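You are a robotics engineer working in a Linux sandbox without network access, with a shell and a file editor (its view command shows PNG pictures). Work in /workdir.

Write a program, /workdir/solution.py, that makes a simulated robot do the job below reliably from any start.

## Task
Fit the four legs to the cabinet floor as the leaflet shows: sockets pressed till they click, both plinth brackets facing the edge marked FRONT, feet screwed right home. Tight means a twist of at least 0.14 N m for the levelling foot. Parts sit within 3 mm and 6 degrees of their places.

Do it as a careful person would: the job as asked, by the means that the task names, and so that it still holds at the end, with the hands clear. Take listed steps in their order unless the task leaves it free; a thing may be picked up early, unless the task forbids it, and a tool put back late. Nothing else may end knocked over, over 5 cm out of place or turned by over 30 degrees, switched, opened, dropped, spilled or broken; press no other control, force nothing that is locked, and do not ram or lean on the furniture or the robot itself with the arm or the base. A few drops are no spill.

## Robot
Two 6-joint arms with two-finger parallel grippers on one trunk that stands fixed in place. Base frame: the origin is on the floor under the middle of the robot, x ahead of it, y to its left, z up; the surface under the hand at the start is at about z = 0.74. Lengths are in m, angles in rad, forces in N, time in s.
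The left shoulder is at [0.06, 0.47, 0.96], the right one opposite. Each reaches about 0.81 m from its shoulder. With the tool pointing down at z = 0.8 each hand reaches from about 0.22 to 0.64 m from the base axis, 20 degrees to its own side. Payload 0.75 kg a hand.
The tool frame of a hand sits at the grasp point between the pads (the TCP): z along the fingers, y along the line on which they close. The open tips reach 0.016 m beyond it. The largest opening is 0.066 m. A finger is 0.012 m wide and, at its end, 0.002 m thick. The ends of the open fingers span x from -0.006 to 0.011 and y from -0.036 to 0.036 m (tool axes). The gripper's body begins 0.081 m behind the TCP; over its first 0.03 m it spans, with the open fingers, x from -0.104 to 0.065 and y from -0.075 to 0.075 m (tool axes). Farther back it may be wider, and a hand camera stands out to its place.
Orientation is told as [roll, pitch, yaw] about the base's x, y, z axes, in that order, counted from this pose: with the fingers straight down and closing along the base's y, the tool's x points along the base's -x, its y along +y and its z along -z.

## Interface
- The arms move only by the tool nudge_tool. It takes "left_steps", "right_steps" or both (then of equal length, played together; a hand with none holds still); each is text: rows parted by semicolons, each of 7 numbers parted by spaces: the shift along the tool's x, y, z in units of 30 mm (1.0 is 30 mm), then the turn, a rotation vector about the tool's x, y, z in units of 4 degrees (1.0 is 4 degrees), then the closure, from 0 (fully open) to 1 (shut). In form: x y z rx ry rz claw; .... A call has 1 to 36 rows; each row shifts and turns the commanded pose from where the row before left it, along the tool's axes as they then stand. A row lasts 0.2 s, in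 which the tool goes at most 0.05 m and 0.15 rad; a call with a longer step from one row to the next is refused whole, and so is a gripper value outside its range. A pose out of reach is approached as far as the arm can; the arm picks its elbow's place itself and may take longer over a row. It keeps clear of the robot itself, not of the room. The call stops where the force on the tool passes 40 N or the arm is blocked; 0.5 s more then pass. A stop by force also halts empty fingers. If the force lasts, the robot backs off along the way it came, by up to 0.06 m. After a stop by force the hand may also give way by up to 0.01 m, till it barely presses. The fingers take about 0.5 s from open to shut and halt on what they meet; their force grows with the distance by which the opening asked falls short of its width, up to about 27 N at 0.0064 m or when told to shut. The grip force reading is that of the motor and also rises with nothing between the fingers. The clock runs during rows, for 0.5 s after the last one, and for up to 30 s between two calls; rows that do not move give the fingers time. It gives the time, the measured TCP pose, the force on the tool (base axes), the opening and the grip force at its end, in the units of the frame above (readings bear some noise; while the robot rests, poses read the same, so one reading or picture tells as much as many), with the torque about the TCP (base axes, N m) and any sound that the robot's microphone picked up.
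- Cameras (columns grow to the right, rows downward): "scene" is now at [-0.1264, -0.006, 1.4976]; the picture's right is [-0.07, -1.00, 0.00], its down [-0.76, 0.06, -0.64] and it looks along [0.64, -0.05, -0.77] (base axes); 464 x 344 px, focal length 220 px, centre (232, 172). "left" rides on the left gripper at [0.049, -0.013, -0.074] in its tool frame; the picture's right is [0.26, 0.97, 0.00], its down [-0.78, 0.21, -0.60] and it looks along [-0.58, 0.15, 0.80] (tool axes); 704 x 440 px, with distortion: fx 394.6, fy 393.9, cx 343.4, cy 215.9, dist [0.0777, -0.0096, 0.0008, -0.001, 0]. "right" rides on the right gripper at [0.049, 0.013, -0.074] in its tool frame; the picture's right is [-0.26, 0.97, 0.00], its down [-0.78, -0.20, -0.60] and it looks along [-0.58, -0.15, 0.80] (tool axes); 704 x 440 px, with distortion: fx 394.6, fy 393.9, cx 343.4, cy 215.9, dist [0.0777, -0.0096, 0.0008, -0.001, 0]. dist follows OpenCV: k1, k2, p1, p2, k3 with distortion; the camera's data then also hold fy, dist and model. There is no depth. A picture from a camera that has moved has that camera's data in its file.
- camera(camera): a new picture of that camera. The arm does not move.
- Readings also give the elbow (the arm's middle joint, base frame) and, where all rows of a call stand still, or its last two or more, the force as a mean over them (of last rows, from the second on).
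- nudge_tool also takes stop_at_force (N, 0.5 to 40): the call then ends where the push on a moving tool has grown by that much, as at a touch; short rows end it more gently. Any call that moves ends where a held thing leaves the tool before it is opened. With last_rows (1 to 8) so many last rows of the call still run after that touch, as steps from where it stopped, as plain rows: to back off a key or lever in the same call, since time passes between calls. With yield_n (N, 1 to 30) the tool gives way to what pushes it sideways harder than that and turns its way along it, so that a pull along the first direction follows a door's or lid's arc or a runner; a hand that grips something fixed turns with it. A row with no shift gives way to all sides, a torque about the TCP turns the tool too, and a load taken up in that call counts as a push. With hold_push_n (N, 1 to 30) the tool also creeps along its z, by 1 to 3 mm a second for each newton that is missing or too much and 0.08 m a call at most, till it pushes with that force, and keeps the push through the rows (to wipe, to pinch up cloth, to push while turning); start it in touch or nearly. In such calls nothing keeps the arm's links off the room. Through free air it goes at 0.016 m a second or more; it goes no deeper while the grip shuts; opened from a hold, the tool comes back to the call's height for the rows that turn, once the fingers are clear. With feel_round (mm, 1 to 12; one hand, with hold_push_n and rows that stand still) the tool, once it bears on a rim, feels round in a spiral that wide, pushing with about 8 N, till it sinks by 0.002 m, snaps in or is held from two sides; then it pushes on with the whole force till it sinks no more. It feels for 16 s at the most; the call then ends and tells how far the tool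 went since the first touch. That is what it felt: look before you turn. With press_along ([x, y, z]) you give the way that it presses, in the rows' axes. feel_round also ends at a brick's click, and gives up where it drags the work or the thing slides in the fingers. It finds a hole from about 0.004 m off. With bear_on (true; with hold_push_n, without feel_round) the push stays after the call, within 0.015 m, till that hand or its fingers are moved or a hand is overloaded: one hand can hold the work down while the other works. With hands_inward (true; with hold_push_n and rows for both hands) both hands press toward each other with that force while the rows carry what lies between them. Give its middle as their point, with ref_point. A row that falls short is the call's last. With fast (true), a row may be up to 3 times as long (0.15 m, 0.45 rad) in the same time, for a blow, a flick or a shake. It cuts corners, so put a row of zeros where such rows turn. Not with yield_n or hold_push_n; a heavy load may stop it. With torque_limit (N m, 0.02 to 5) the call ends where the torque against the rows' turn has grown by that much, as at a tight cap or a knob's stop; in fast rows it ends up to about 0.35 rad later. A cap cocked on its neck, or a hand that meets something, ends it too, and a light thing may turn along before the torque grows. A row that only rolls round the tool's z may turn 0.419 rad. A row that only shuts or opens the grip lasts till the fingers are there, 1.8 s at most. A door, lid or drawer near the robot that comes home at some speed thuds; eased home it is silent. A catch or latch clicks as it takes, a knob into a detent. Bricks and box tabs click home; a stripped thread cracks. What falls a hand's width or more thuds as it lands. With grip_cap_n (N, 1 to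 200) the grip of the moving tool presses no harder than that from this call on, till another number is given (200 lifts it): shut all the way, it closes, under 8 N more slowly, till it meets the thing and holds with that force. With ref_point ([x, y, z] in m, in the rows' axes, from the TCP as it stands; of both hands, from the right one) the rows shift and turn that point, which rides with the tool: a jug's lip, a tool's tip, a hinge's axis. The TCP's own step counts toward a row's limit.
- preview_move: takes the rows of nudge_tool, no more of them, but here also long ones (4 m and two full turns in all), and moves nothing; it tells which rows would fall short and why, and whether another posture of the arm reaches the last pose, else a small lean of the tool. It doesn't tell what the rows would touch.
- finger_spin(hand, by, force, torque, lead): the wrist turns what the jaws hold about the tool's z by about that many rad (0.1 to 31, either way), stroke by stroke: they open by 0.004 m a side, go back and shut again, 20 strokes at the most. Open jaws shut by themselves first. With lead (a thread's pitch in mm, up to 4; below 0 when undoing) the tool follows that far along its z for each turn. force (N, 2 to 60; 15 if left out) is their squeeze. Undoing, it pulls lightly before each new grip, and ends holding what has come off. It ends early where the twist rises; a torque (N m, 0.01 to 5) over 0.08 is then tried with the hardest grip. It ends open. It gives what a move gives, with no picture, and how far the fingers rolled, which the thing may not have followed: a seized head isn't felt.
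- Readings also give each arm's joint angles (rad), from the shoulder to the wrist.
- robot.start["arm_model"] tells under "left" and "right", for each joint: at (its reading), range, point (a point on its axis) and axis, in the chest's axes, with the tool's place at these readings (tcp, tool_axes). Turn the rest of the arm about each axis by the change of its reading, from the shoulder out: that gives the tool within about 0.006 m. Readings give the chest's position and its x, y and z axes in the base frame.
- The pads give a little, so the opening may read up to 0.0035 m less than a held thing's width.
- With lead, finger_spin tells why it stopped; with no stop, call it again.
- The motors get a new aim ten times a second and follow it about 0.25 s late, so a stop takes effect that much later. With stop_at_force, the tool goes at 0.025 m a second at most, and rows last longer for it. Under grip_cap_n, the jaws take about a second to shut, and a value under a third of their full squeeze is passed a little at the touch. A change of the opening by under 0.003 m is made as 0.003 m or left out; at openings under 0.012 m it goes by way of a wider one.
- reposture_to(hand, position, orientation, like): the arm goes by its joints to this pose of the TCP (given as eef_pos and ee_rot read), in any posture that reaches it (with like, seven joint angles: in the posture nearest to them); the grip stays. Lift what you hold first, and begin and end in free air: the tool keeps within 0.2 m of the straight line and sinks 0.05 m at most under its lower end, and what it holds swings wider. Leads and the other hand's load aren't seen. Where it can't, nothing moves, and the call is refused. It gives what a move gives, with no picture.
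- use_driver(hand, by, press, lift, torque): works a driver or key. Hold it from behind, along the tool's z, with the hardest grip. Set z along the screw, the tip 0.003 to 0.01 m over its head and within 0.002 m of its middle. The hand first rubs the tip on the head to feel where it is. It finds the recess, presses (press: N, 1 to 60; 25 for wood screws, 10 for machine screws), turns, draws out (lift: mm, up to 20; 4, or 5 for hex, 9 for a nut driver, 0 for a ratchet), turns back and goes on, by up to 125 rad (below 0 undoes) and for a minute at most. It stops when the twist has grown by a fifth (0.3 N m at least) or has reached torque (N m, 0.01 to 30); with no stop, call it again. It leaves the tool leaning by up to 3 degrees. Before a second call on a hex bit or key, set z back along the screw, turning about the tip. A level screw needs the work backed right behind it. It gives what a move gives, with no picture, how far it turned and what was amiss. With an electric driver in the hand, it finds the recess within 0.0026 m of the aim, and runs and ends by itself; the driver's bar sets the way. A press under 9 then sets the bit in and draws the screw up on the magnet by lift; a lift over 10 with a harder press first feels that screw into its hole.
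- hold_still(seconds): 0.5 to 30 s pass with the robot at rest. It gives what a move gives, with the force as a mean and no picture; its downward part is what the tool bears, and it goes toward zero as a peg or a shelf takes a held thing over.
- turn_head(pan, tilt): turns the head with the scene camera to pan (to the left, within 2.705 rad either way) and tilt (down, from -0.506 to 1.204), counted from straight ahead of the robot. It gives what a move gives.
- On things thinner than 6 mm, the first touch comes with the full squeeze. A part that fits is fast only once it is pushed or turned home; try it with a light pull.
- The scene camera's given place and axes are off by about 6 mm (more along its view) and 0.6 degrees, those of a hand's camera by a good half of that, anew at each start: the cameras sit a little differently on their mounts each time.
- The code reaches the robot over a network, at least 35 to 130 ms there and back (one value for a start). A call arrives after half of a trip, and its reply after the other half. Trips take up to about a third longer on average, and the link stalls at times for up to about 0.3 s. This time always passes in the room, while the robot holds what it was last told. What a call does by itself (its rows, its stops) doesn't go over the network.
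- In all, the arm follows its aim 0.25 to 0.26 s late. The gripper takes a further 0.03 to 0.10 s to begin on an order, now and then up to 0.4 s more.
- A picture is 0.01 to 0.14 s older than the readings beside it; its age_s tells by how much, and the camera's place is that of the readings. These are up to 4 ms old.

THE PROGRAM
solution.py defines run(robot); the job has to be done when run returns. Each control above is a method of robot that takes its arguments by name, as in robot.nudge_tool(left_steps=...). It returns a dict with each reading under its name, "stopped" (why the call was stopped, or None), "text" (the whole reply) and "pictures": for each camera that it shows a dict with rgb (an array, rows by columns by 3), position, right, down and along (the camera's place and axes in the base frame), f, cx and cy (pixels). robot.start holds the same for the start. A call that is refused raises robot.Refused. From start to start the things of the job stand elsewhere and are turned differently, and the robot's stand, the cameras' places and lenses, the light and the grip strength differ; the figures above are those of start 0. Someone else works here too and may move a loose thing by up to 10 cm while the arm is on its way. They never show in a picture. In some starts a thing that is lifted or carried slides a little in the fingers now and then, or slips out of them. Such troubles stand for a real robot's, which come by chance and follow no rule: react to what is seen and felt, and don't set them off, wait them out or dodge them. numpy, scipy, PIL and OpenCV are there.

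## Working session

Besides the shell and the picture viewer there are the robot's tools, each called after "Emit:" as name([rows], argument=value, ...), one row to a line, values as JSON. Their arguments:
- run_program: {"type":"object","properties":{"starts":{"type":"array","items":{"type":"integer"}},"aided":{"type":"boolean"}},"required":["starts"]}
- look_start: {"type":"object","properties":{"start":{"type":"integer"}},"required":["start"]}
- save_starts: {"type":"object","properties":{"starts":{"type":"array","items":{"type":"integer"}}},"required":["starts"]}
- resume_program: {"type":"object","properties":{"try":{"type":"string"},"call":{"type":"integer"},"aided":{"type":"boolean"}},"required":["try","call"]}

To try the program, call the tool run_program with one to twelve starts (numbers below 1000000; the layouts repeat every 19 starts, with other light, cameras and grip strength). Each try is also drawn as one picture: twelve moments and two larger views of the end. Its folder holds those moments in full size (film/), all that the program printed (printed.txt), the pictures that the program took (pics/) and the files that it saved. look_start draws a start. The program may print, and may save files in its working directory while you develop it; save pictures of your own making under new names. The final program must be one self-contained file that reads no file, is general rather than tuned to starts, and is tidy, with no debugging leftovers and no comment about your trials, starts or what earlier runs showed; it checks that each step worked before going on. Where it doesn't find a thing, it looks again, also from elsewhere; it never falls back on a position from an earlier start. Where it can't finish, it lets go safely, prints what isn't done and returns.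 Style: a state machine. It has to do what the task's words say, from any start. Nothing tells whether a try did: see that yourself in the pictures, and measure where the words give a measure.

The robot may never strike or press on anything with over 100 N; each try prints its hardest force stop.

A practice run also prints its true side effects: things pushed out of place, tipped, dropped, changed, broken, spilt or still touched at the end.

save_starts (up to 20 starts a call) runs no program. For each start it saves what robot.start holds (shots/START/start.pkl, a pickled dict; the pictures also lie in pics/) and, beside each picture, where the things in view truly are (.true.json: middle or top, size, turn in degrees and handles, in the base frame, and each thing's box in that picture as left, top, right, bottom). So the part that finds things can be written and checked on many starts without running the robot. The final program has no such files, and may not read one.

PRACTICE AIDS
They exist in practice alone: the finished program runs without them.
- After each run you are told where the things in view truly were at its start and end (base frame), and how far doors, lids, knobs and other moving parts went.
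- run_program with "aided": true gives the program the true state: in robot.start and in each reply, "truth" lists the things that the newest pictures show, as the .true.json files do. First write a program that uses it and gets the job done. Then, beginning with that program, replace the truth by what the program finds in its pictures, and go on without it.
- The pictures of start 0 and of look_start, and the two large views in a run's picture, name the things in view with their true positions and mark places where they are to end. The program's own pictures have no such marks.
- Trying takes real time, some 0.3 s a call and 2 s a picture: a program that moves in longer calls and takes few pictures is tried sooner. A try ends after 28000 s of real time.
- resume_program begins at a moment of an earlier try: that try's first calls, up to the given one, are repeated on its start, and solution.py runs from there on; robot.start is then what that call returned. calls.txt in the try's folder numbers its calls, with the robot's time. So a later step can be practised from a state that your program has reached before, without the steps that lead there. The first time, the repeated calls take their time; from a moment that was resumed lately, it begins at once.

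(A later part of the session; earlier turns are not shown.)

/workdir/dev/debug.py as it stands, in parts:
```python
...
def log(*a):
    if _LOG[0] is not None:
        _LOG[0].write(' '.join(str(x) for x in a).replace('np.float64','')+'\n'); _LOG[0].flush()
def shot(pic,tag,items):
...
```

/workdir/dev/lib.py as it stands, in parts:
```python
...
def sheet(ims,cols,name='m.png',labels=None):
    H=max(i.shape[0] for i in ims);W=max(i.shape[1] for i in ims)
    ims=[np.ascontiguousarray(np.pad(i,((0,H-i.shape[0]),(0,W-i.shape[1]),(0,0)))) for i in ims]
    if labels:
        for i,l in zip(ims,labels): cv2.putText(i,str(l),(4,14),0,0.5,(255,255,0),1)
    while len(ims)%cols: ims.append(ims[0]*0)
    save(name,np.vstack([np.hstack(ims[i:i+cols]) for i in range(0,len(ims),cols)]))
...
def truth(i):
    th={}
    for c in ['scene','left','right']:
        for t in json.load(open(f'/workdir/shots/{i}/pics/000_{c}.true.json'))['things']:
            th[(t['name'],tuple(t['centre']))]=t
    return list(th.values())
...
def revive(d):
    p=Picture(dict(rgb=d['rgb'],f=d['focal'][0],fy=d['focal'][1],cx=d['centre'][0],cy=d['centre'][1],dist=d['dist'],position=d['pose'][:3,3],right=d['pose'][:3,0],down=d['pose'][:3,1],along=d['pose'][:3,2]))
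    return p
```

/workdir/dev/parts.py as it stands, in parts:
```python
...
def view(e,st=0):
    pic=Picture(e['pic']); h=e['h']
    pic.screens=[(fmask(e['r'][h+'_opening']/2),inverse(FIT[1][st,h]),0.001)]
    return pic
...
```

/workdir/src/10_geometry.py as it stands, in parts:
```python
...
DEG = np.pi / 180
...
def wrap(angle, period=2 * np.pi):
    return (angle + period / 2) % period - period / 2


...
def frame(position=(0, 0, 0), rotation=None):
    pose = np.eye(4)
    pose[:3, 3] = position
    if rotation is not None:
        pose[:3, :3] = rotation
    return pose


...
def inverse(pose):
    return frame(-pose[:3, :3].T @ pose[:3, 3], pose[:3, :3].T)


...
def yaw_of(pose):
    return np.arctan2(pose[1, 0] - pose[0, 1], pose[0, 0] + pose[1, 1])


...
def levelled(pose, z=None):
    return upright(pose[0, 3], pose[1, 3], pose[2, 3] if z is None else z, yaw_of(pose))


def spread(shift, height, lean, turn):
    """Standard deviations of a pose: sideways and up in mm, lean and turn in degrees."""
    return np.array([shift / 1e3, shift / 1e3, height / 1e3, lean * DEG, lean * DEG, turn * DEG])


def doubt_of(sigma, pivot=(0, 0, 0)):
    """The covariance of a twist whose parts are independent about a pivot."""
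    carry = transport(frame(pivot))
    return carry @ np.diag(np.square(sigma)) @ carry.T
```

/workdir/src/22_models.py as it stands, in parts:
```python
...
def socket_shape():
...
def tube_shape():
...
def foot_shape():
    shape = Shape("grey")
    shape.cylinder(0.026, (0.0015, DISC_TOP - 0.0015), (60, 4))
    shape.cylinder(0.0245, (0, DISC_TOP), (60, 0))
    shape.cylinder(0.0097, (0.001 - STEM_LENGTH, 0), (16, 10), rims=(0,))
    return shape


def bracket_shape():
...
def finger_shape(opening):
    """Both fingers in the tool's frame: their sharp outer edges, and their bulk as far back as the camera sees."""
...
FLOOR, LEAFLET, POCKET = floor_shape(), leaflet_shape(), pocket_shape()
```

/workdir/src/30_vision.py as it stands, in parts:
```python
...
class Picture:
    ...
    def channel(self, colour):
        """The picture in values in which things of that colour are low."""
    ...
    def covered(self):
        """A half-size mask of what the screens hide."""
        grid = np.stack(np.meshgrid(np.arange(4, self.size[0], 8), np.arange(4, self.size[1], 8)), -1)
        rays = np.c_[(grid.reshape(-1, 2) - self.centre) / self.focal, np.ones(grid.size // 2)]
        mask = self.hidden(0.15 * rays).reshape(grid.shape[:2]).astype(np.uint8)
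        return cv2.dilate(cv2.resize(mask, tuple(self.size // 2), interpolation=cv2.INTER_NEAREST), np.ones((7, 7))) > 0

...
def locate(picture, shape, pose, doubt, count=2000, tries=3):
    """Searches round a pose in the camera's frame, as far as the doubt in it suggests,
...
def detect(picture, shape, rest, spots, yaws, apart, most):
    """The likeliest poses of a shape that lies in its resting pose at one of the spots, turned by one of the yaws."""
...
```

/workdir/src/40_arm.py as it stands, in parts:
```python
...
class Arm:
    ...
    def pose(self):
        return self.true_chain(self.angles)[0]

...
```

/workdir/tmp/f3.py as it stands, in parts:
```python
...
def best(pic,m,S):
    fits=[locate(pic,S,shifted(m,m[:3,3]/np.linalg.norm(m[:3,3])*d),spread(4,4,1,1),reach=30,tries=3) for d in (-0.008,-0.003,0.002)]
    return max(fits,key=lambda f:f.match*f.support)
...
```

Emit:
run_program(starts=[0,2,3,5,6,7,12,15,16,18], aided=true)

```text
start 0: the program ran to its end; ended at 40 s after 37 calls; force stops 0; side effects: none; picture: runs/021_start0/film.png
truly, at the start (base frame, m): cabinet floor middle [0.504, -0.067, 0.749], turned -87.0 degrees; leg tube middle [0.407, -0.402, 0.788], turned -68.0 degrees; leg tube middle [0.477, -0.374, 0.788], turned -68.0 degrees; leg tube middle [0.546, -0.346, 0.788], turned -68.0 degrees; leg tube middle [0.616, -0.318, 0.788], turned -68.0 degrees; plinth bracket middle [0.632, 0.228, 0.748], turned -60.0 degrees; plinth bracket middle [0.72, 0.3, 0.748], turned -158.0 degrees; leg socket middle [0.402, 0.206, 0.76], turned -114.0 degrees; levelling foot middle [0.439, -0.48, 0.767], turned -68.0 degrees; leg socket middle [0.391, 0.342, 0.76], turned -86.0 degrees; levelling foot middle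 [0.508, -0.452, 0.767], turned -68.0 degrees; leg socket middle [0.527, 0.21, 0.76], turned -76.0 degrees; levelling foot middle [0.578, -0.424, 0.767], turned -68.0 degrees; leg socket middle [0.508, 0.352, 0.76], turned -64.0 degrees; levelling foot middle [0.647, -0.395, 0.767], turned -68.0 degrees; leg rack middle [0.527, -0.399, 0.754], turned -68.0 degrees
truly, at the end (base frame, m): cabinet floor middle [0.504, -0.067, 0.749], turned -87.0 degrees; leg tube middle [0.407, -0.402, 0.788], turned -68.0 degrees; leg tube middle [0.477, -0.374, 0.788], turned -68.0 degrees; leg tube middle [0.546, -0.346, 0.788], turned -68.0 degrees; leg tube middle [0.616, -0.318, 0.788], turned -68.0 degrees; plinth bracket middle [0.632, 0.228, 0.748], turned -60.0 degrees; plinth bracket middle [0.72, 0.3, 0.748], turned -158.0 degrees; leg socket middle [0.402, 0.206, 0.76], turned -114.0 degrees; levelling foot middle [0.439, -0.48, 0.767], turned -68.0 degrees; leg socket middle [0.391, 0.342, 0.76], turned -86.0 degrees; levelling foot middle [0.508, -0.452, 0.767], turned -68.0 degrees; leg socket middle [0.527, 0.21, 0.76], turned -76.0 degrees; levelling foot middle [0.578, -0.424, 0.767], turned -68.0 degrees; leg socket middle [0.508, 0.352, 0.76], turned -64.0 degrees; levelling foot middle [0.647, -0.395, 0.767], turned -68.0 degrees; leg rack middle [0.527, -0.399, 0.754], turned -68.0 degrees

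start 2: the program ran to its end; ended at 41 s after 37 calls; force stops 0; side effects: none; picture: runs/021_start2/film.png
truly, at the start (base frame, m): cabinet floor middle [0.566, -0.025, 0.749], turned -93.0 degrees; leg tube middle [0.451, -0.276, 0.788], turned -102.0 degrees; leg tube middle [0.524, -0.292, 0.788], turned -102.0 degrees; leg tube middle [0.597, -0.307, 0.788], turned -102.0 degrees; leg tube middle [0.671, -0.323, 0.788], turned -102.0 degrees; plinth bracket middle [0.692, 0.235, 0.748], turned -66.0 degrees; plinth bracket middle [0.693, 0.36, 0.748], turned -122.0 degrees; leg socket middle [0.441, 0.245, 0.76], turned -86.0 degrees; levelling foot middle [0.433, -0.358, 0.767], turned -102.0 degrees; leg socket middle [0.443, 0.395, 0.76], turned -82.0 degrees; levelling foot middle [0.506, -0.374, 0.767], turned -102.0 degrees; leg socket middle [0.557, 0.279, 0.76], turned -84.0 degrees; levelling foot middle [0.58, -0.39, 0.767], turned -102.0 degrees; leg socket middle [0.541, 0.4, 0.76], turned -87.0 degrees; levelling foot middle [0.653, -0.405, 0.767], turned -102.0 degrees; leg rack middle [0.552, -0.341, 0.754], turned -102.0 degrees
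truly, at the end (base frame, m): cabinet floor middle [0.566, -0.025, 0.749], turned -93.0 degrees; leg tube middle [0.451, -0.276, 0.788], turned -102.0 degrees; leg tube middle [0.524, -0.292, 0.788], turned -102.0 degrees; leg tube middle [0.597, -0.307, 0.788], turned -102.0 degrees; leg tube middle [0.671, -0.323, 0.788], turned -102.0 degrees; plinth bracket middle [0.692, 0.235, 0.748], turned -66.0 degrees; plinth bracket middle [0.693, 0.36, 0.748], turned -122.0 degrees; leg socket middle [0.441, 0.245, 0.76], turned -86.0 degrees; levelling foot middle [0.433, -0.358, 0.767], turned -102.0 degrees; leg socket middle [0.443, 0.395, 0.76], turned -82.0 degrees; levelling foot middle [0.506, -0.374, 0.767], turned -102.0 degrees; leg socket middle [0.557, 0.279, 0.76], turned -84.0 degrees; levelling foot middle [0.58, -0.39, 0.767], turned -102.0 degrees; leg socket middle [0.541, 0.4, 0.76], turned -87.0 degrees; levelling foot middle [0.653, -0.405, 0.767], turned -102.0 degrees; leg rack middle [0.552, -0.341, 0.754], turned -102.0 degrees

start 3: the program ran to its end; ended at 41 s after 37 calls; force stops 0; side effects: none; picture: runs/021_start3/film.png
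truly, at the start (base frame, m): cabinet floor middle [0.55, -0.008, 0.749], turned -75.0 degrees; leg tube middle [0.453, -0.284, 0.788], turned -91.0 degrees; leg tube middle [0.528, -0.285, 0.788], turned -91.0 degrees; leg tube middle [0.603, -0.287, 0.788], turned -91.0 degrees; leg tube middle [0.678, -0.288, 0.788], turned -91.0 degrees; plinth bracket middle [0.687, 0.281, 0.748], turned -58.0 degrees; plinth bracket middle [0.7, 0.374, 0.748], turned -141.0 degrees; leg socket middle [0.426, 0.277, 0.76], turned -84.0 degrees; levelling foot middle [0.452, -0.368, 0.767], turned -91.0 degrees; leg socket middle [0.448, 0.412, 0.76], turned -95.0 degrees; levelling foot middle [0.527, -0.369, 0.767], turned -91.0 degrees; leg socket middle [0.576, 0.258, 0.76], turned -96.0 degrees; levelling foot middle [0.602, -0.371, 0.767], turned -91.0 degrees; leg socket middle [0.572, 0.359, 0.76], turned -86.0 degrees; levelling foot middle [0.677, -0.372, 0.767], turned -91.0 degrees; leg rack middle [0.565, -0.328, 0.754], turned -91.0 degrees
truly, at the end (base frame, m): cabinet floor middle [0.55, -0.008, 0.749], turned -75.0 degrees; leg tube middle [0.453, -0.284, 0.788], turned -91.0 degrees; leg tube middle [0.528, -0.285, 0.788], turned -91.0 degrees; leg tube middle [0.603, -0.287, 0.788], turned -91.0 degrees; leg tube middle [0.678, -0.288, 0.788], turned -91.0 degrees; plinth bracket middle [0.687, 0.281, 0.748], turned -58.0 degrees; plinth bracket middle [0.7, 0.374, 0.748], turned -141.0 degrees; leg socket middle [0.426, 0.277, 0.76], turned -84.0 degrees; levelling foot middle [0.452, -0.368, 0.767], turned -91.0 degrees; leg socket middle [0.448, 0.412, 0.76], turned -95.0 degrees; levelling foot middle [0.527, -0.369, 0.767], turned -91.0 degrees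; leg socket middle [0.576, 0.258, 0.76], turned -96.0 degrees; levelling foot middle [0.602, -0.371, 0.767], turned -91.0 degrees; leg socket middle [0.572, 0.359, 0.76], turned -86.0 degrees; levelling foot middle [0.677, -0.372, 0.767], turned -91.0 degrees; leg rack middle [0.565, -0.328, 0.754], turned -91.0 degrees

start 5: the program ran to its end; ended at 41 s after 37 calls; force stops 0; side effects: none; picture: runs/021_start5/film.png
truly, at the start (base frame, m): cabinet floor middle [0.545, -0.039, 0.749], turned -87.0 degrees; leg tube middle [0.405, -0.304, 0.788], turned -92.0 degrees; leg tube middle [0.48, -0.307, 0.788], turned -92.0 degrees; leg tube middle [0.555, -0.31, 0.788], turned -92.0 degrees; leg tube middle [0.63, -0.313, 0.788], turned -92.0 degrees; plinth bracket middle [0.612, 0.207, 0.748], turned -49.0 degrees; plinth bracket middle [0.666, 0.305, 0.748], turned -119.0 degrees; leg socket middle [0.36, 0.201, 0.76], turned -86.0 degrees; levelling foot middle [0.401, -0.388, 0.767], turned -92.0 degrees; leg socket middle [0.348, 0.324, 0.76], turned -99.0 degrees; levelling foot middle [0.476, -0.391, 0.767], turned -92.0 degrees; leg socket middle [0.523, 0.213, 0.76], turned -89.0 degrees; levelling foot middle [0.551, -0.394, 0.767], turned -92.0 degrees; leg socket middle [0.484, 0.336, 0.76], turned -85.0 degrees; levelling foot middle [0.626, -0.397, 0.767], turned -92.0 degrees; leg rack middle [0.516, -0.35, 0.754], turned -92.0 degrees
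truly, at the end (base frame, m): cabinet floor middle [0.545, -0.039, 0.749], turned -87.0 degrees; leg tube middle [0.405, -0.304, 0.788], turned -92.0 degrees; leg tube middle [0.48, -0.307, 0.788], turned -92.0 degrees; leg tube middle [0.555, -0.31, 0.788], turned -92.0 degrees; leg tube middle [0.63, -0.313, 0.788], turned -92.0 degrees; plinth bracket middle [0.612, 0.207, 0.748], turned -49.0 degrees; plinth bracket middle [0.666, 0.305, 0.748], turned -119.0 degrees; leg socket middle [0.36, 0.201, 0.76], turned -86.0 degrees; levelling foot middle [0.401, -0.388, 0.767], turned -92.0 degrees; leg socket middle [0.348, 0.324, 0.76], turned -99.0 degrees; levelling foot middle [0.476, -0.391, 0.767], turned -92.0 degrees; leg socket middle [0.523, 0.213, 0.76], turned -89.0 degrees; levelling foot middle [0.551, -0.394, 0.767], turned -92.0 degrees; leg socket middle [0.484, 0.336, 0.76], turned -85.0 degrees; levelling foot middle [0.626, -0.397, 0.767], turned -92.0 degrees; leg rack middle [0.516, -0.35, 0.754], turned -92.0 degrees

start 6: the program ran to its end; ended at 42 s after 37 calls; force stops 0; side effects: none; picture: runs/021_start6/film.png
truly, at the start (base frame, m): cabinet floor middle [0.581, -0.011, 0.749], turned -95.0 degrees; leg tube middle [0.491, -0.279, 0.788], turned -111.0 degrees; leg tube middle [0.561, -0.307, 0.788], turned -111.0 degrees; leg tube middle [0.631, -0.334, 0.788], turned -111.0 degrees; leg tube middle [0.701, -0.362, 0.788], turned -111.0 degrees; plinth bracket middle [0.668, 0.238, 0.748], turned -88.0 degrees; plinth bracket middle [0.679, 0.397, 0.748], turned -140.0 degrees; leg socket middle [0.435, 0.259, 0.76], turned -77.0 degrees; levelling foot middle [0.461, -0.358, 0.767], turned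 -111.0 degrees; leg socket middle [0.41, 0.354, 0.76], turned -118.0 degrees; levelling foot middle [0.53, -0.385, 0.767], turned -111.0 degrees; leg socket middle [0.546, 0.269, 0.76], turned -104.0 degrees; levelling foot middle [0.6, -0.413, 0.767], turned -111.0 degrees; leg socket middle [0.564, 0.388, 0.76], turned -103.0 degrees; levelling foot middle [0.67, -0.44, 0.767], turned -111.0 degrees; leg rack middle [0.581, -0.36, 0.754], turned -111.0 degrees
truly, at the end (base frame, m): cabinet floor middle [0.581, -0.011, 0.749], turned -95.0 degrees; leg tube middle [0.491, -0.279, 0.788], turned -111.0 degrees; leg tube middle [0.561, -0.307, 0.788], turned -111.0 degrees; leg tube middle [0.631, -0.334, 0.788], turned -111.0 degrees; leg tube middle [0.701, -0.362, 0.788], turned -111.0 degrees; plinth bracket middle [0.668, 0.238, 0.748], turned -88.0 degrees; plinth bracket middle [0.679, 0.397, 0.748], turned -140.0 degrees; leg socket middle [0.435, 0.259, 0.76], turned -77.0 degrees; levelling foot middle [0.461, -0.358, 0.767], turned -111.0 degrees; leg socket middle [0.41, 0.354, 0.76], turned -118.0 degrees; levelling foot middle [0.53, -0.385, 0.767], turned -111.0 degrees; leg socket middle [0.546, 0.269, 0.76], turned -104.0 degrees; levelling foot middle [0.6, -0.413, 0.767], turned -111.0 degrees; leg socket middle [0.564, 0.388, 0.76], turned -103.0 degrees; levelling foot middle [0.67, -0.44, 0.767], turned -111.0 degrees; leg rack middle [0.581, -0.36, 0.754], turned -111.0 degrees

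start 7: the program ran to its end; ended at 40 s after 37 calls; force stops 0; side effects: none; picture: runs/021_start7/film.png
truly, at the start (base frame, m): cabinet floor middle [0.537, -0.022, 0.749], turned -98.0 degrees; leg tube middle [0.419, -0.285, 0.788], turned -99.0 degrees; leg tube middle [0.493, -0.297, 0.788], turned -99.0 degrees; leg tube middle [0.567, -0.309, 0.788], turned -99.0 degrees; leg tube middle [0.641, -0.322, 0.788], turned -99.0 degrees; plinth bracket middle [0.743, 0.262, 0.748], turned -75.0 degrees; plinth bracket middle [0.669, 0.291, 0.748], turned -111.0 degrees; leg socket middle [0.443, 0.24, 0.76], turned -67.0 degrees; levelling foot middle [0.405, -0.368, 0.767], turned -99.0 degrees; leg socket middle [0.433, 0.365, 0.76], turned -82.0 degrees; levelling foot middle [0.479, -0.38, 0.767], turned -99.0 degrees; leg socket middle [0.556, 0.236, 0.76], turned -107.0 degrees; levelling foot middle [0.553, -0.392, 0.767], turned -99.0 degrees; leg socket middle [0.532, 0.339, 0.76], turned -90.0 degrees; levelling foot middle [0.627, -0.404, 0.767], turned -99.0 degrees; leg rack middle [0.523, -0.345, 0.754], turned -99.0 degrees
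truly, at the end (base frame, m): cabinet floor middle [0.537, -0.022, 0.749], turned -98.0 degrees; leg tube middle [0.419, -0.285, 0.788], turned -99.0 degrees; leg tube middle [0.493, -0.297, 0.788], turned -99.0 degrees; leg tube middle [0.567, -0.309, 0.788], turned -99.0 degrees; leg tube middle [0.641, -0.322, 0.788], turned -99.0 degrees; plinth bracket middle [0.743, 0.262, 0.748], turned -75.0 degrees; plinth bracket middle [0.669, 0.291, 0.748], turned -111.0 degrees; leg socket middle [0.443, 0.24, 0.76], turned -67.0 degrees; levelling foot middle [0.405, -0.368, 0.767], turned -99.0 degrees; leg socket middle [0.433, 0.365, 0.76], turned -82.0 degrees; levelling foot middle [0.479, -0.38, 0.767], turned -99.0 degrees; leg socket middle [0.556, 0.236, 0.76], turned -107.0 degrees; levelling foot middle [0.553, -0.392, 0.767], turned -99.0 degrees; leg socket middle [0.532, 0.339, 0.76], turned -90.0 degrees; levelling foot middle [0.627, -0.404, 0.767], turned -99.0 degrees; leg rack middle [0.523, -0.345, 0.754], turned -99.0 degrees

start 12: the program ran to its end; ended at 41 s after 37 calls; force stops 0; side effects: none; picture: runs/021_start12/film.png
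truly, at the start (base frame, m): cabinet floor middle [0.416, -0.03, 0.749], turned -89.0 degrees; leg tube middle [0.391, -0.291, 0.788], turned -93.0 degrees; leg tube middle [0.465, -0.295, 0.788], turned -93.0 degrees; leg tube middle [0.54, -0.3, 0.788], turned -93.0 degrees; leg tube middle [0.615, -0.304, 0.788], turned -93.0 degrees; plinth bracket middle [0.697, 0.174, 0.748], turned -97.0 degrees; plinth bracket middle [0.707, 0.303, 0.748], turned -140.0 degrees; leg socket middle [0.356, 0.271, 0.76], turned -73.0 degrees; levelling foot middle [0.385, -0.375, 0.767], turned -93.0 degrees; leg socket middle [0.317, 0.369, 0.76], turned -121.0 degrees; levelling foot middle [0.46, -0.379, 0.767], turned -93.0 degrees; leg socket middle [0.479, 0.245, 0.76], turned -87.0 degrees; levelling foot middle [0.535, -0.384, 0.767], turned -93.0 degrees; leg socket middle [0.426, 0.362, 0.76], turned -90.0 degrees; levelling foot middle [0.61, -0.388, 0.767], turned -93.0 degrees
truly, at the end (base frame, m): cabinet floor middle [0.416, -0.03, 0.749], turned -89.0 degrees; leg tube middle [0.391, -0.291, 0.788], turned -93.0 degrees; leg tube middle [0.465, -0.295, 0.788], turned -93.0 degrees; leg tube middle [0.54, -0.3, 0.788], turned -93.0 degrees; leg tube middle [0.615, -0.304, 0.788], turned -93.0 degrees; plinth bracket middle [0.697, 0.174, 0.748], turned -97.0 degrees; plinth bracket middle [0.707, 0.303, 0.748], turned -140.0 degrees; leg socket middle [0.356, 0.271, 0.76], turned -73.0 degrees; levelling foot middle [0.385, -0.375, 0.767], turned -93.0 degrees; leg socket middle [0.317, 0.369, 0.76], turned -121.0 degrees; levelling foot middle [0.46, -0.379, 0.767], turned -93.0 degrees; leg socket middle [0.479, 0.245, 0.76], turned -87.0 degrees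; levelling foot middle [0.535, -0.384, 0.767], turned -93.0 degrees; leg socket middle [0.426, 0.362, 0.76], turned -90.0 degrees; levelling foot middle [0.61, -0.388, 0.767], turned -93.0 degrees; leg rack middle [0.5, -0.339, 0.754], turned -93.0 degrees

start 15: the program ran to its end; ended at 43 s after 37 calls; force stops 0; side effects: none; picture: runs/021_start15/film.png
truly, at the start (base frame, m): cabinet floor middle [0.523, -0.035, 0.749], turned -91.0 degrees; leg tube middle [0.488, -0.329, 0.788], turned -79.0 degrees; leg tube middle [0.562, -0.314, 0.788], turned -79.0 degrees; leg tube middle [0.635, -0.299, 0.788], turned -79.0 degrees; leg tube middle [0.709, -0.284, 0.788], turned -79.0 degrees; plinth bracket middle [0.665, 0.225, 0.748], turned -32.0 degrees; plinth bracket middle [0.634, 0.355, 0.748], turned -140.0 degrees; leg socket middle [0.421, 0.223, 0.76], turned -105.0 degrees; levelling foot middle [0.505, -0.411, 0.767], turned -79.0 degrees; leg socket middle [0.406, 0.347, 0.76], turned -99.0 degrees; levelling foot middle [0.578, -0.396, 0.767], turned -79.0 degrees; leg socket middle [0.543, 0.227, 0.76], turned -87.0 degrees; levelling foot middle [0.652, -0.381, 0.767], turned -79.0 degrees; leg socket middle [0.534, 0.407, 0.76], turned -47.0 degrees; levelling foot middle [0.725, -0.367, 0.767], turned -79.0 degrees; leg rack middle [0.607, -0.348, 0.754], turned -79.0 degrees
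truly, at the end (base frame, m): cabinet floor middle [0.523, -0.035, 0.749], turned -91.0 degrees; leg tube middle [0.488, -0.329, 0.788], turned -79.0 degrees; leg tube middle [0.562, -0.314, 0.788], turned -79.0 degrees; leg tube middle [0.635, -0.299, 0.788], turned -79.0 degrees; leg tube middle [0.709, -0.284, 0.788], turned -79.0 degrees; plinth bracket middle [0.665, 0.225, 0.748], turned -32.0 degrees; plinth bracket middle [0.634, 0.355, 0.748], turned -140.0 degrees; leg socket middle [0.421, 0.223, 0.76], turned -105.0 degrees; levelling foot middle [0.505, -0.411, 0.767], turned -79.0 degrees; leg socket middle [0.406, 0.347, 0.76], turned -99.0 degrees; levelling foot middle [0.578, -0.396, 0.767], turned -79.0 degrees; leg socket middle [0.543, 0.227, 0.76], turned -87.0 degrees; levelling foot middle [0.652, -0.381, 0.767], turned -79.0 degrees; leg socket middle [0.534, 0.407, 0.76], turned -47.0 degrees; levelling foot middle [0.725, -0.367, 0.767], turned -79.0 degrees; leg rack middle [0.607, -0.348, 0.754], turned -79.0 degrees

start 16: the program ran to its end; ended at 43 s after 37 calls; force stops 0; side effects: none; picture: runs/021_start16/film.png
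truly, at the start (base frame, m): cabinet floor middle [0.563, -0.007, 0.749], turned -78.0 degrees; leg tube middle [0.467, -0.335, 0.788], turned -84.0 degrees; leg tube middle [0.542, -0.327, 0.788], turned -84.0 degrees; leg tube middle [0.616, -0.32, 0.788], turned -84.0 degrees; leg tube middle [0.691, -0.312, 0.788], turned -84.0 degrees; plinth bracket middle [0.66, 0.25, 0.748], turned -82.0 degrees; plinth bracket middle [0.693, 0.345, 0.748], turned -135.0 degrees; leg socket middle [0.433, 0.256, 0.76], turned -79.0 degrees; levelling foot middle [0.476, -0.418, 0.767], turned -84.0 degrees; leg socket middle [0.437, 0.381, 0.76], turned -80.0 degrees; levelling foot middle [0.55, -0.411, 0.767], turned -84.0 degrees; leg socket middle [0.561, 0.257, 0.76], turned -79.0 degrees; levelling foot middle [0.625, -0.403, 0.767], turned -84.0 degrees; leg socket middle [0.542, 0.386, 0.76], turned -77.0 degrees; levelling foot middle [0.7, -0.396, 0.767], turned -84.0 degrees; leg rack middle [0.583, -0.365, 0.754], turned -84.0 degrees
truly, at the end (base frame, m): cabinet floor middle [0.563, -0.007, 0.749], turned -78.0 degrees; leg tube middle [0.467, -0.335, 0.788], turned -84.0 degrees; leg tube middle [0.542, -0.327, 0.788], turned -84.0 degrees; leg tube middle [0.616, -0.32, 0.788], turned -84.0 degrees; leg tube middle [0.691, -0.312, 0.788], turned -84.0 degrees; plinth bracket middle [0.66, 0.25, 0.748], turned -82.0 degrees; plinth bracket middle [0.693, 0.345, 0.748], turned -135.0 degrees; leg socket middle [0.433, 0.256, 0.76], turned -79.0 degrees; levelling foot middle [0.476, -0.418, 0.767], turned -84.0 degrees; leg socket middle [0.437, 0.381, 0.76], turned -80.0 degrees; levelling foot middle [0.55, -0.411, 0.767], turned -84.0 degrees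; leg socket middle [0.561, 0.257, 0.76], turned -79.0 degrees; levelling foot middle [0.625, -0.403, 0.767], turned -84.0 degrees; leg socket middle [0.542, 0.386, 0.76], turned -77.0 degrees; levelling foot middle [0.7, -0.396, 0.767], turned -84.0 degrees; leg rack middle [0.583, -0.365, 0.754], turned -84.0 degrees

start 18: the program ran to its end; ended at 43 s after 37 calls; force stops 0; side effects: none; picture: runs/021_start18/film.png
truly, at the start (base frame, m): cabinet floor middle [0.544, -0.004, 0.749], turned -101.0 degrees; leg tube middle [0.456, -0.333, 0.788], turned -78.0 degrees; leg tube middle [0.529, -0.317, 0.788], turned -78.0 degrees; leg tube middle [0.603, -0.301, 0.788], turned -78.0 degrees; leg tube middle [0.676, -0.285, 0.788], turned -78.0 degrees; plinth bracket middle [0.72, 0.258, 0.748], turned -81.0 degrees; plinth bracket middle [0.654, 0.414, 0.748], turned -101.0 degrees; leg socket middle [0.427, 0.274, 0.76], turned -101.0 degrees; levelling foot middle [0.474, -0.415, 0.767], turned -78.0 degrees; leg socket middle [0.451, 0.358, 0.76], turned -92.0 degrees; levelling foot middle [0.547, -0.399, 0.767], turned -78.0 degrees; leg socket middle [0.565, 0.27, 0.76], turned -86.0 degrees; levelling foot middle [0.621, -0.383, 0.767], turned -78.0 degrees; leg socket middle [0.556, 0.397, 0.76], turned -82.0 degrees; levelling foot middle [0.694, -0.367, 0.767], turned -78.0 degrees
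truly, at the end (base frame, m): cabinet floor middle [0.544, -0.004, 0.749], turned -101.0 degrees; leg tube middle [0.456, -0.333, 0.788], turned -78.0 degrees; leg tube middle [0.529, -0.317, 0.788], turned -78.0 degrees; leg tube middle [0.603, -0.301, 0.788], turned -78.0 degrees; leg tube middle [0.676, -0.285, 0.788], turned -78.0 degrees; plinth bracket middle [0.72, 0.258, 0.748], turned -81.0 degrees; plinth bracket middle [0.654, 0.414, 0.748], turned -101.0 degrees; leg socket middle [0.427, 0.274, 0.76], turned -101.0 degrees; levelling foot middle [0.474, -0.415, 0.767], turned -78.0 degrees; leg socket middle [0.451, 0.358, 0.76], turned -92.0 degrees; levelling foot middle [0.547, -0.399, 0.767], turned -78.0 degrees; leg socket middle [0.565, 0.27, 0.76], turned -86.0 degrees; levelling foot middle [0.621, -0.383, 0.767], turned -78.0 degrees; leg socket middle [0.556, 0.397, 0.76], turned -82.0 degrees; levelling foot middle [0.694, -0.367, 0.767], turned -78.0 degrees; leg rack middle [0.575, -0.35, 0.754], turned -78.0 degrees
```

```bash
cd /workdir && grep -hE "mount|sight|floor" runs/021_start0/log.txt | cut -c1-110; for s in 2 3 5 6 7 12 15 16 18; do echo $s $(grep -E "mount|sight" runs/021_start$s/log.txt | awk '{printf "%s/%s ",$3,($1=="sight"?$4:"m")}') $(tail -2 runs/021_start$s/log.txt| head -1 | cut -c1-30) $(grep -E "nudge" runs/021_start$s/log.txt | tail -1 | cut -d' ' -f2) $(tail -1 runs/021_start$s/log.txt); done; python3 - <<'E'
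import sys; sys.path.insert(0,'dev')
from lib import *
ims=[]
for s in (0,15):
    for f in sorted(glob.glob(f'runs/021_start{s}/k*_scan.pkl')):
        d=pickle.load(open(f,'rb')); ims.append(cv2.resize(d[0]['rgb'][::-1,::-1],None,fx=0.7,fy=0.7,interpolation=cv2.INTER_AREA))
sheet(ims,3)
E
```

```text
floor 0.9278316526499757 [(0.4971), (-0.0593), (0.758), (3.0), (0.0)]
mount left 0.84 [0.6, 2.2, 3.5, -0.1, 0.2, 0.3]
sight left 0.97 224 [5.6, 5.5, 1.9, -2.4, -1.9, 2.4]
sight left 0.98 235 [0.9, 0.3, -0.1, -0.1, -0.0, -0.0]
sight left 0.98 148 [-0.6, -0.0, -0.0, -0.2, -0.1, -0.0]
sight left 0.98 198 [0.1, 0.4, 0.2, -0.0, -0.0, -0.0]
sight left 0.96 189 [-0.5, -0.3, 0.2, -0.1, -0.0, 0.1]
mount right 0.99 [-1.5, -0.6, -0.3, -0.1, 0.1, -0.1]
sight right 0.98 220 [-6.1, -1.5, 0.9, 2.5, -0.1, -3.0]
sight right 0.97 233 [-0.6, 0.0, -1.1, -0.1, 0.1, 0.0]
sight right 0.96 172 [0.8, -0.5, -0.1, 0.2, 0.0, -0.1]
sight right 0.98 201 [0.3, -0.5, -0.4, 0.1, -0.0, 0.1]
sight right 0.96 193 [-0.1, -0.2, -0.1, 0.0, 0.1, -0.0]
floor [(0.4987), (-0.0684), (0.7579), (2.2), (0.0)]
2 0.91/m 0.98/215 0.98/233 0.96/172 0.97/200 0.97/184 0.88/m 0.96/225 0.97/228 0.96/161 0.98/202 0.96/204 #37 cam camera=right t=40.6/44/3 floor [(0.5677), (-0.0192), (0.7589), (-2.6), (0.0)]
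3 0.88/m 0.97/213 0.97/219 0.96/134 0.97/190 0.96/211 0.84/m 0.98/238 0.98/246 0.98/189 0.99/216 0.96/195 #37 cam camera=right t=40.5/47/3 floor [(0.5508), (-0.011), (0.7576), (15.0), (0.0)]
5 0.94/m 0.98/219 0.98/233 0.98/149 0.98/198 0.97/197 0.89/m 0.93/203 0.94/225 0.95/167 0.96/199 0.96/197 #37 cam camera=right t=40.7/46/3 floor [(0.5437), (-0.0444), (0.758), (3.0), (0.0)]
6 0.94/m 0.99/218 0.98/228 0.95/172 0.99/206 0.97/193 0.93/m 0.98/239 0.98/233 0.98/148 0.98/199 0.96/214 #37 cam camera=right t=42.2/44/2 floor [(0.5783), (-0.0138), (0.7584), (-5.1), (0.0)]
7 0.88/m 0.9/207 0.94/232 0.95/175 0.92/194 0.96/186 0.91/m 0.97/238 0.97/214 0.98/147 0.98/196 0.96/221 #37 cam camera=right t=40.3/43/3 floor [(0.5348), (-0.0146), (0.758), (-7.0), (0.0)]
12 0.91/m 0.95/207 0.97/230 0.96/158 0.97/196 0.97/199 0.88/m 0.9/211 0.93/229 0.94/168 0.95/191 0.95/214 #37 cam camera=right t=40.7/45/3 floor [(0.4165), (-0.031), (0.7587), (1.2), (0.0)]
15 0.82/m 0.97/210 0.98/231 0.96/169 0.98/204 0.97/213 0.98/m 0.96/202 0.96/228 0.97/140 0.98/197 0.96/189 #37 cam camera=right t=42.6/46/3 floor [(0.521), (-0.0324), (0.7584), (-0.9), (0.0)]
16 0.85/m 0.94/211 0.96/213 0.95/142 0.96/193 0.96/227 0.88/m 0.99/237 0.98/251 0.97/186 0.99/214 0.96/184 #37 cam camera=right t=42.6/44/3 floor [(0.5631), (-0.005), (0.758), (12.1), (0.0)]
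18 0.94/m 0.94/231 0.95/243 0.96/180 0.95/205 0.97/185 0.97/m 0.97/236 0.97/209 0.97/146 0.98/198 0.95/221 #37 cam camera=right t=42.4/46/3 floor [(0.5507), (-0.0046), (0.7586), (-10.7), (0.0)]
```

View /workdir/tmp/m.png

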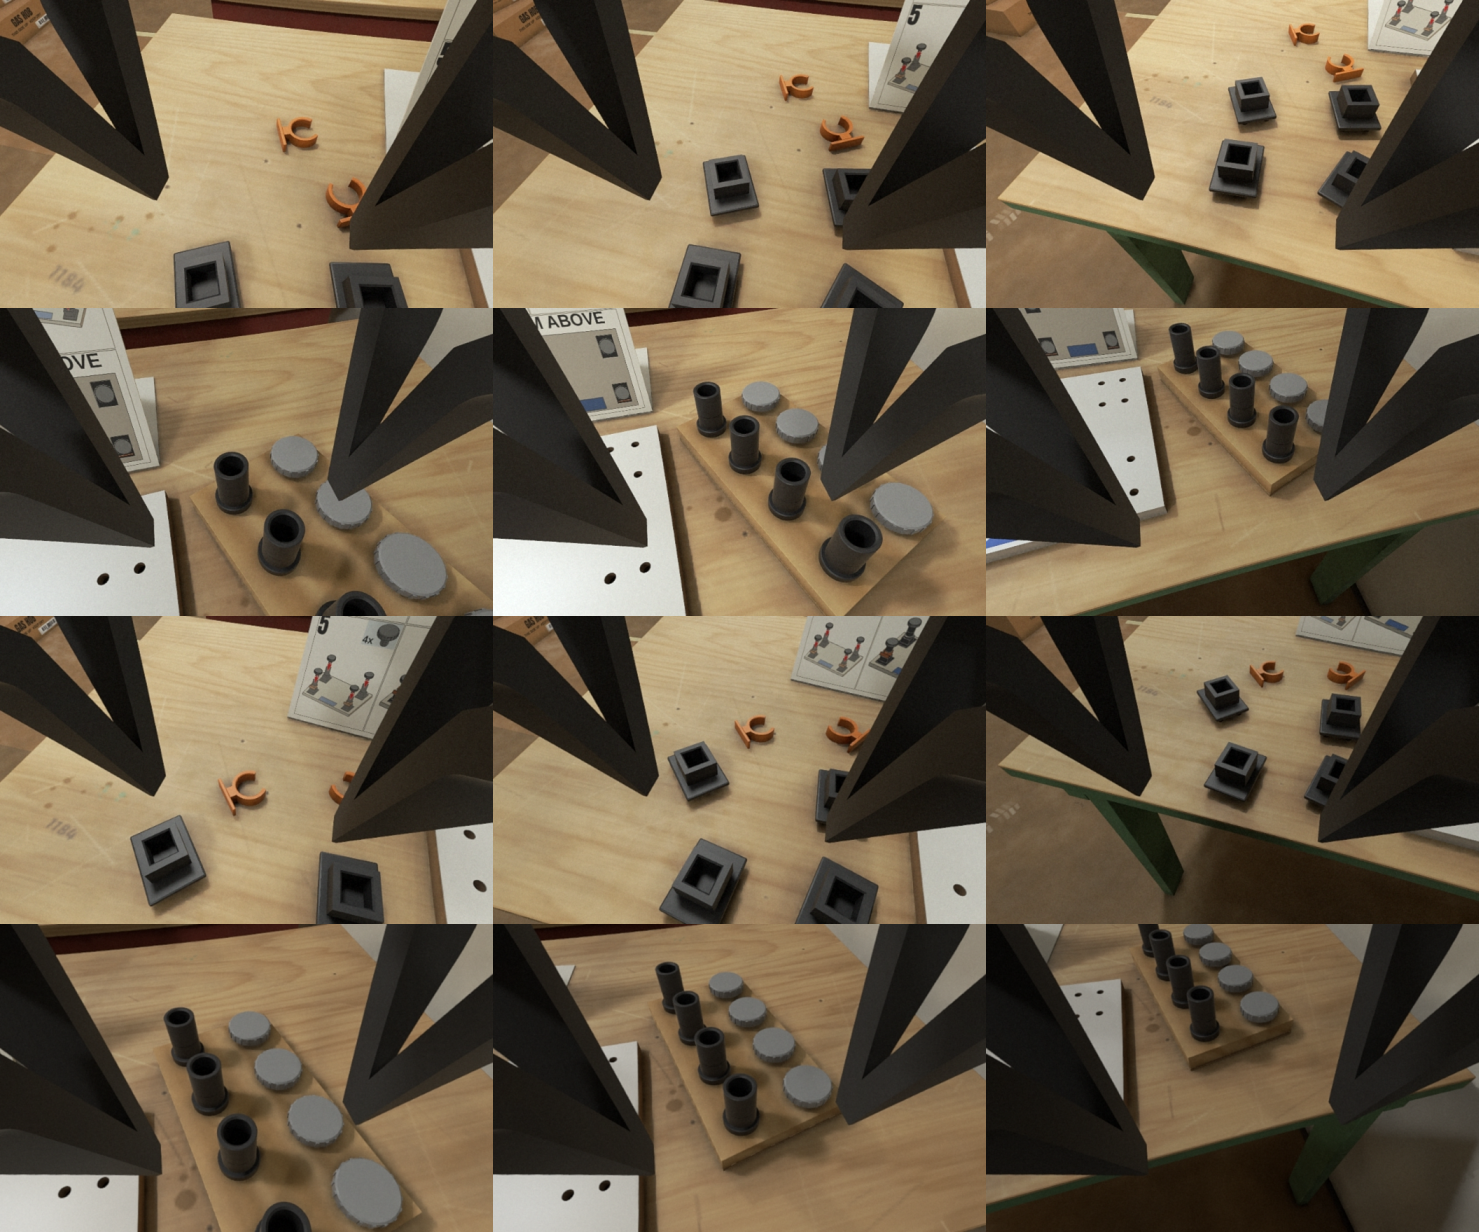

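```bash
cd /workdir && cat > tmp/t2.py <<'E'
import sys; sys.path.insert(0,'dev')
from lib import *
SH={'socket':socket_shape(),'tube':tube_shape(),'foot':foot_shape(),'bracket':bracket_shape()}
NM={'socket':'leg socket','tube':'leg tube','foot':'levelling foot','bracket':'plinth bracket'}
Z={'socket':0.011,'tube':0.030,'foot':0.034,'bracket':0.0}; MID={'socket':0.015,'tube':0.03,'foot':0.01,'bracket':0.008}
YAW={'socket':np.arange(0,180,10)*DEG,'tube':[0.],'foot':[0.],'bracket':np.arange(0,360,12)*DEG}
def shows(self,colour):
    layer=cv2.resize(self.channel(colour)[0],tuple(self.size//2),interpolation=cv2.INTER_AREA)
    free=~self.covered()
    low=(layer<np.percentile(layer[free],60)-{'black':0.4,'orange':0.25,'grey':0.25}[colour])&free
    return cv2.GaussianBlur(low.astype(np.float32),(0,0),5)>{'black':0.5,'orange':0.15,'grey':0.5}[colour]
rows=[]
for s in (0,2,3,5,6,7,12,15,16,18):
    T=truth(s); best={}
    for f in sorted(glob.glob(f'runs/021_start{s}/k*_scan.pkl')):
        d,side,mount,F,tr=pickle.load(open(f,'rb')); pic=revive(d); base=[(finger_shape(0.066),inverse(mount),0.0007)]; pic.screens=base
        table=F[2,3]-0.018; t0=time.time(); view=inverse(pic.pose)
        for k,sh in SH.items():
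            pic.screens=base
            spots=pic.spots(shows(pic,sh.colour),table+Z[k]+MID[k],0.004,0.55)
            for p in detect(pic,sh,frame((0,0,table+Z[k])),spots,YAW[k],0.025,7):
                pic.screens=base+([(POCKET,view@levelled(p,table),0)] if k in('tube','foot') else [])
                fit=locate(pic,sh,view@p,doubt_of(spread(3,0.7,0.3,6 if len(YAW[k])>1 else 0.1)),150,1)
                P=pic.pose@fit.pose
                c=[t for t in T if t['name']==NM[k]]; dd=[np.hypot(*(P[:2,3]-t['centre'][:2])) for t in c]; j=int(np.argmin(dd))
                ye=wrap(yaw_of(P)-(c[j]['yaw']+90)*DEG,np.pi if k=='socket' else 2*np.pi)/DEG if len(YAW[k])>1 else 0
                good=dd[j]<0.02 and abs(ye)<8
                rows.append((s,k,good,fit.match,fit.support,dd[j],ye,f))
                if good: best[k,j]=max(best.get((k,j),(0,0)),(round(fit.match,2),int(fit.support)))
    print(s,'%.1fs'%(time.time()-t0),{k:[best.get((k,j),(0,0))[0] for j in range(2 if k=='bracket' else 4)] for k in SH})
for k in SH:
    g=np.array([r[3:6] for r in rows if r[1]==k and r[2]]); b=sorted([r for r in rows if r[1]==k and not r[2]],key=lambda r:-r[3])
    print(k,'good',np.percentile(g[:,0],[5,20,50]),np.percentile(g[:,1],[5,20,50]),'bad',[(r[0],round(r[3],2),int(r[4]),int(r[5]*1e3),int(r[6])) for r in b[:7]])
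E
python3 tmp/t2.py | sed 's/np.float64//g; s/[()]//g'
```

```text
0 2.9s {'socket': [0, 0.81, 0.92, 0.94], 'tube': [0.92, 0.94, 0.9, 0.94], 'foot': [0.73, 0.89, 0.85, 0.88], 'bracket': [0.96, 0.91]}
2 3.6s {'socket': [0.91, 0.78, 0.92, 0.82], 'tube': [0.9, 0.89, 0.84, 0.86], 'foot': [0.78, 0.82, 0.85, 0.9], 'bracket': [0.89, 0.75]}
3 2.4s {'socket': [0.91, 0.78, 0.86, 0.86], 'tube': [0.86, 0.89, 0.84, 0.88], 'foot': [0.86, 0.9, 0.9, 0.91], 'bracket': [0.89, 0.88]}
5 2.1s {'socket': [0, 0.64, 0.77, 0.92], 'tube': [0.85, 0.77, 0.88, 0.84], 'foot': [0.81, 0.85, 0.87, 0.9], 'bracket': [0.94, 0.89]}
6 2.5s {'socket': [0.89, 0.86, 0.86, 0.77], 'tube': [0.91, 0.86, 0.81, 0.88], 'foot': [0.82, 0.87, 0.9, 0.88], 'bracket': [0.91, 0.86]}
7 3.9s {'socket': [0.85, 0.76, 0.95, 0.81], 'tube': [0.89, 0.82, 0.93, 0.9], 'foot': [0.84, 0.89, 0.89, 0.94], 'bracket': [0.84, 0.84]}
12 2.2s {'socket': [0.81, 0.65, 0.87, 0.8], 'tube': [0.82, 0.74, 0.85, 0.82], 'foot': [0.79, 0.85, 0.86, 0.89], 'bracket': [0.89, 0.91]}
15 2.4s {'socket': [0.88, 0.75, 0.91, 0.91], 'tube': [0.98, 0.89, 0.77, 0.8], 'foot': [0.86, 0.9, 0.9, 0.93], 'bracket': [0.91, 0.88]}
16 2.5s {'socket': [0.9, 0.84, 0.9, 0.95], 'tube': [0.87, 0.91, 0.88, 0.9], 'foot': [0.81, 0.84, 0.87, 0.87], 'bracket': [0.88, 0.89]}
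18 3.6s {'socket': [0.76, 0.72, 0.9, 0.8], 'tube': [0.88, 0.91, 0.81, 0.81], 'foot': [0.86, 0.88, 0.9, 0.92], 'bracket': [0, 0.7]}
socket good [0.5989 0.7028 0.7985] [126.3973 194.5396 218.0581] bad [16, 0.48, 68, 37, 0, 15, 0.47, 137, 29, 0, 12, 0.44, 112, 31, -1, 3, 0.44, 132, 33, 1, 15, 0.43, 131, 38, 0, 12, 0.43, 109, 580, -1, 18, 0.42, 130, 27, 0]
tube good [0.3774 0.62   0.7576] [ 83.093  155.6891 184.5755] bad [3, 0.43, 112, 548, 0, 16, 0.43, 107, 698, 0, 3, 0.43, 115, 27, 0, 5, 0.42, 107, 621, 0, 3, 0.42, 116, 25, 0, 15, 0.41, 98, 697, 0, 3, 0.41, 80, 23, 0]
foot good [0.5951 0.727  0.8212] [ 75.2383  94.1848 124.3752] bad [16, 0.68, 90, 79, 0, 16, 0.66, 95, 789, 0, 3, 0.66, 96, 625, 0, 15, 0.65, 103, 793, 0, 15, 0.64, 97, 638, 0, 3, 0.63, 97, 628, 0, 3, 0.6, 96, 718, 0]
bracket good [0.5935 0.7111 0.8414] [ 93.1271 131.3908 152.185 ] bad [18, 0.82, 154, 20, 0, 18, 0.73, 135, 20, 0, 6, 0.49, 89, 6, -95, 16, 0.49, 85, 44, 162, 15, 0.49, 86, 11, 95, 6, 0.48, 82, 35, 175, 15, 0.47, 82, 9, 95]
```

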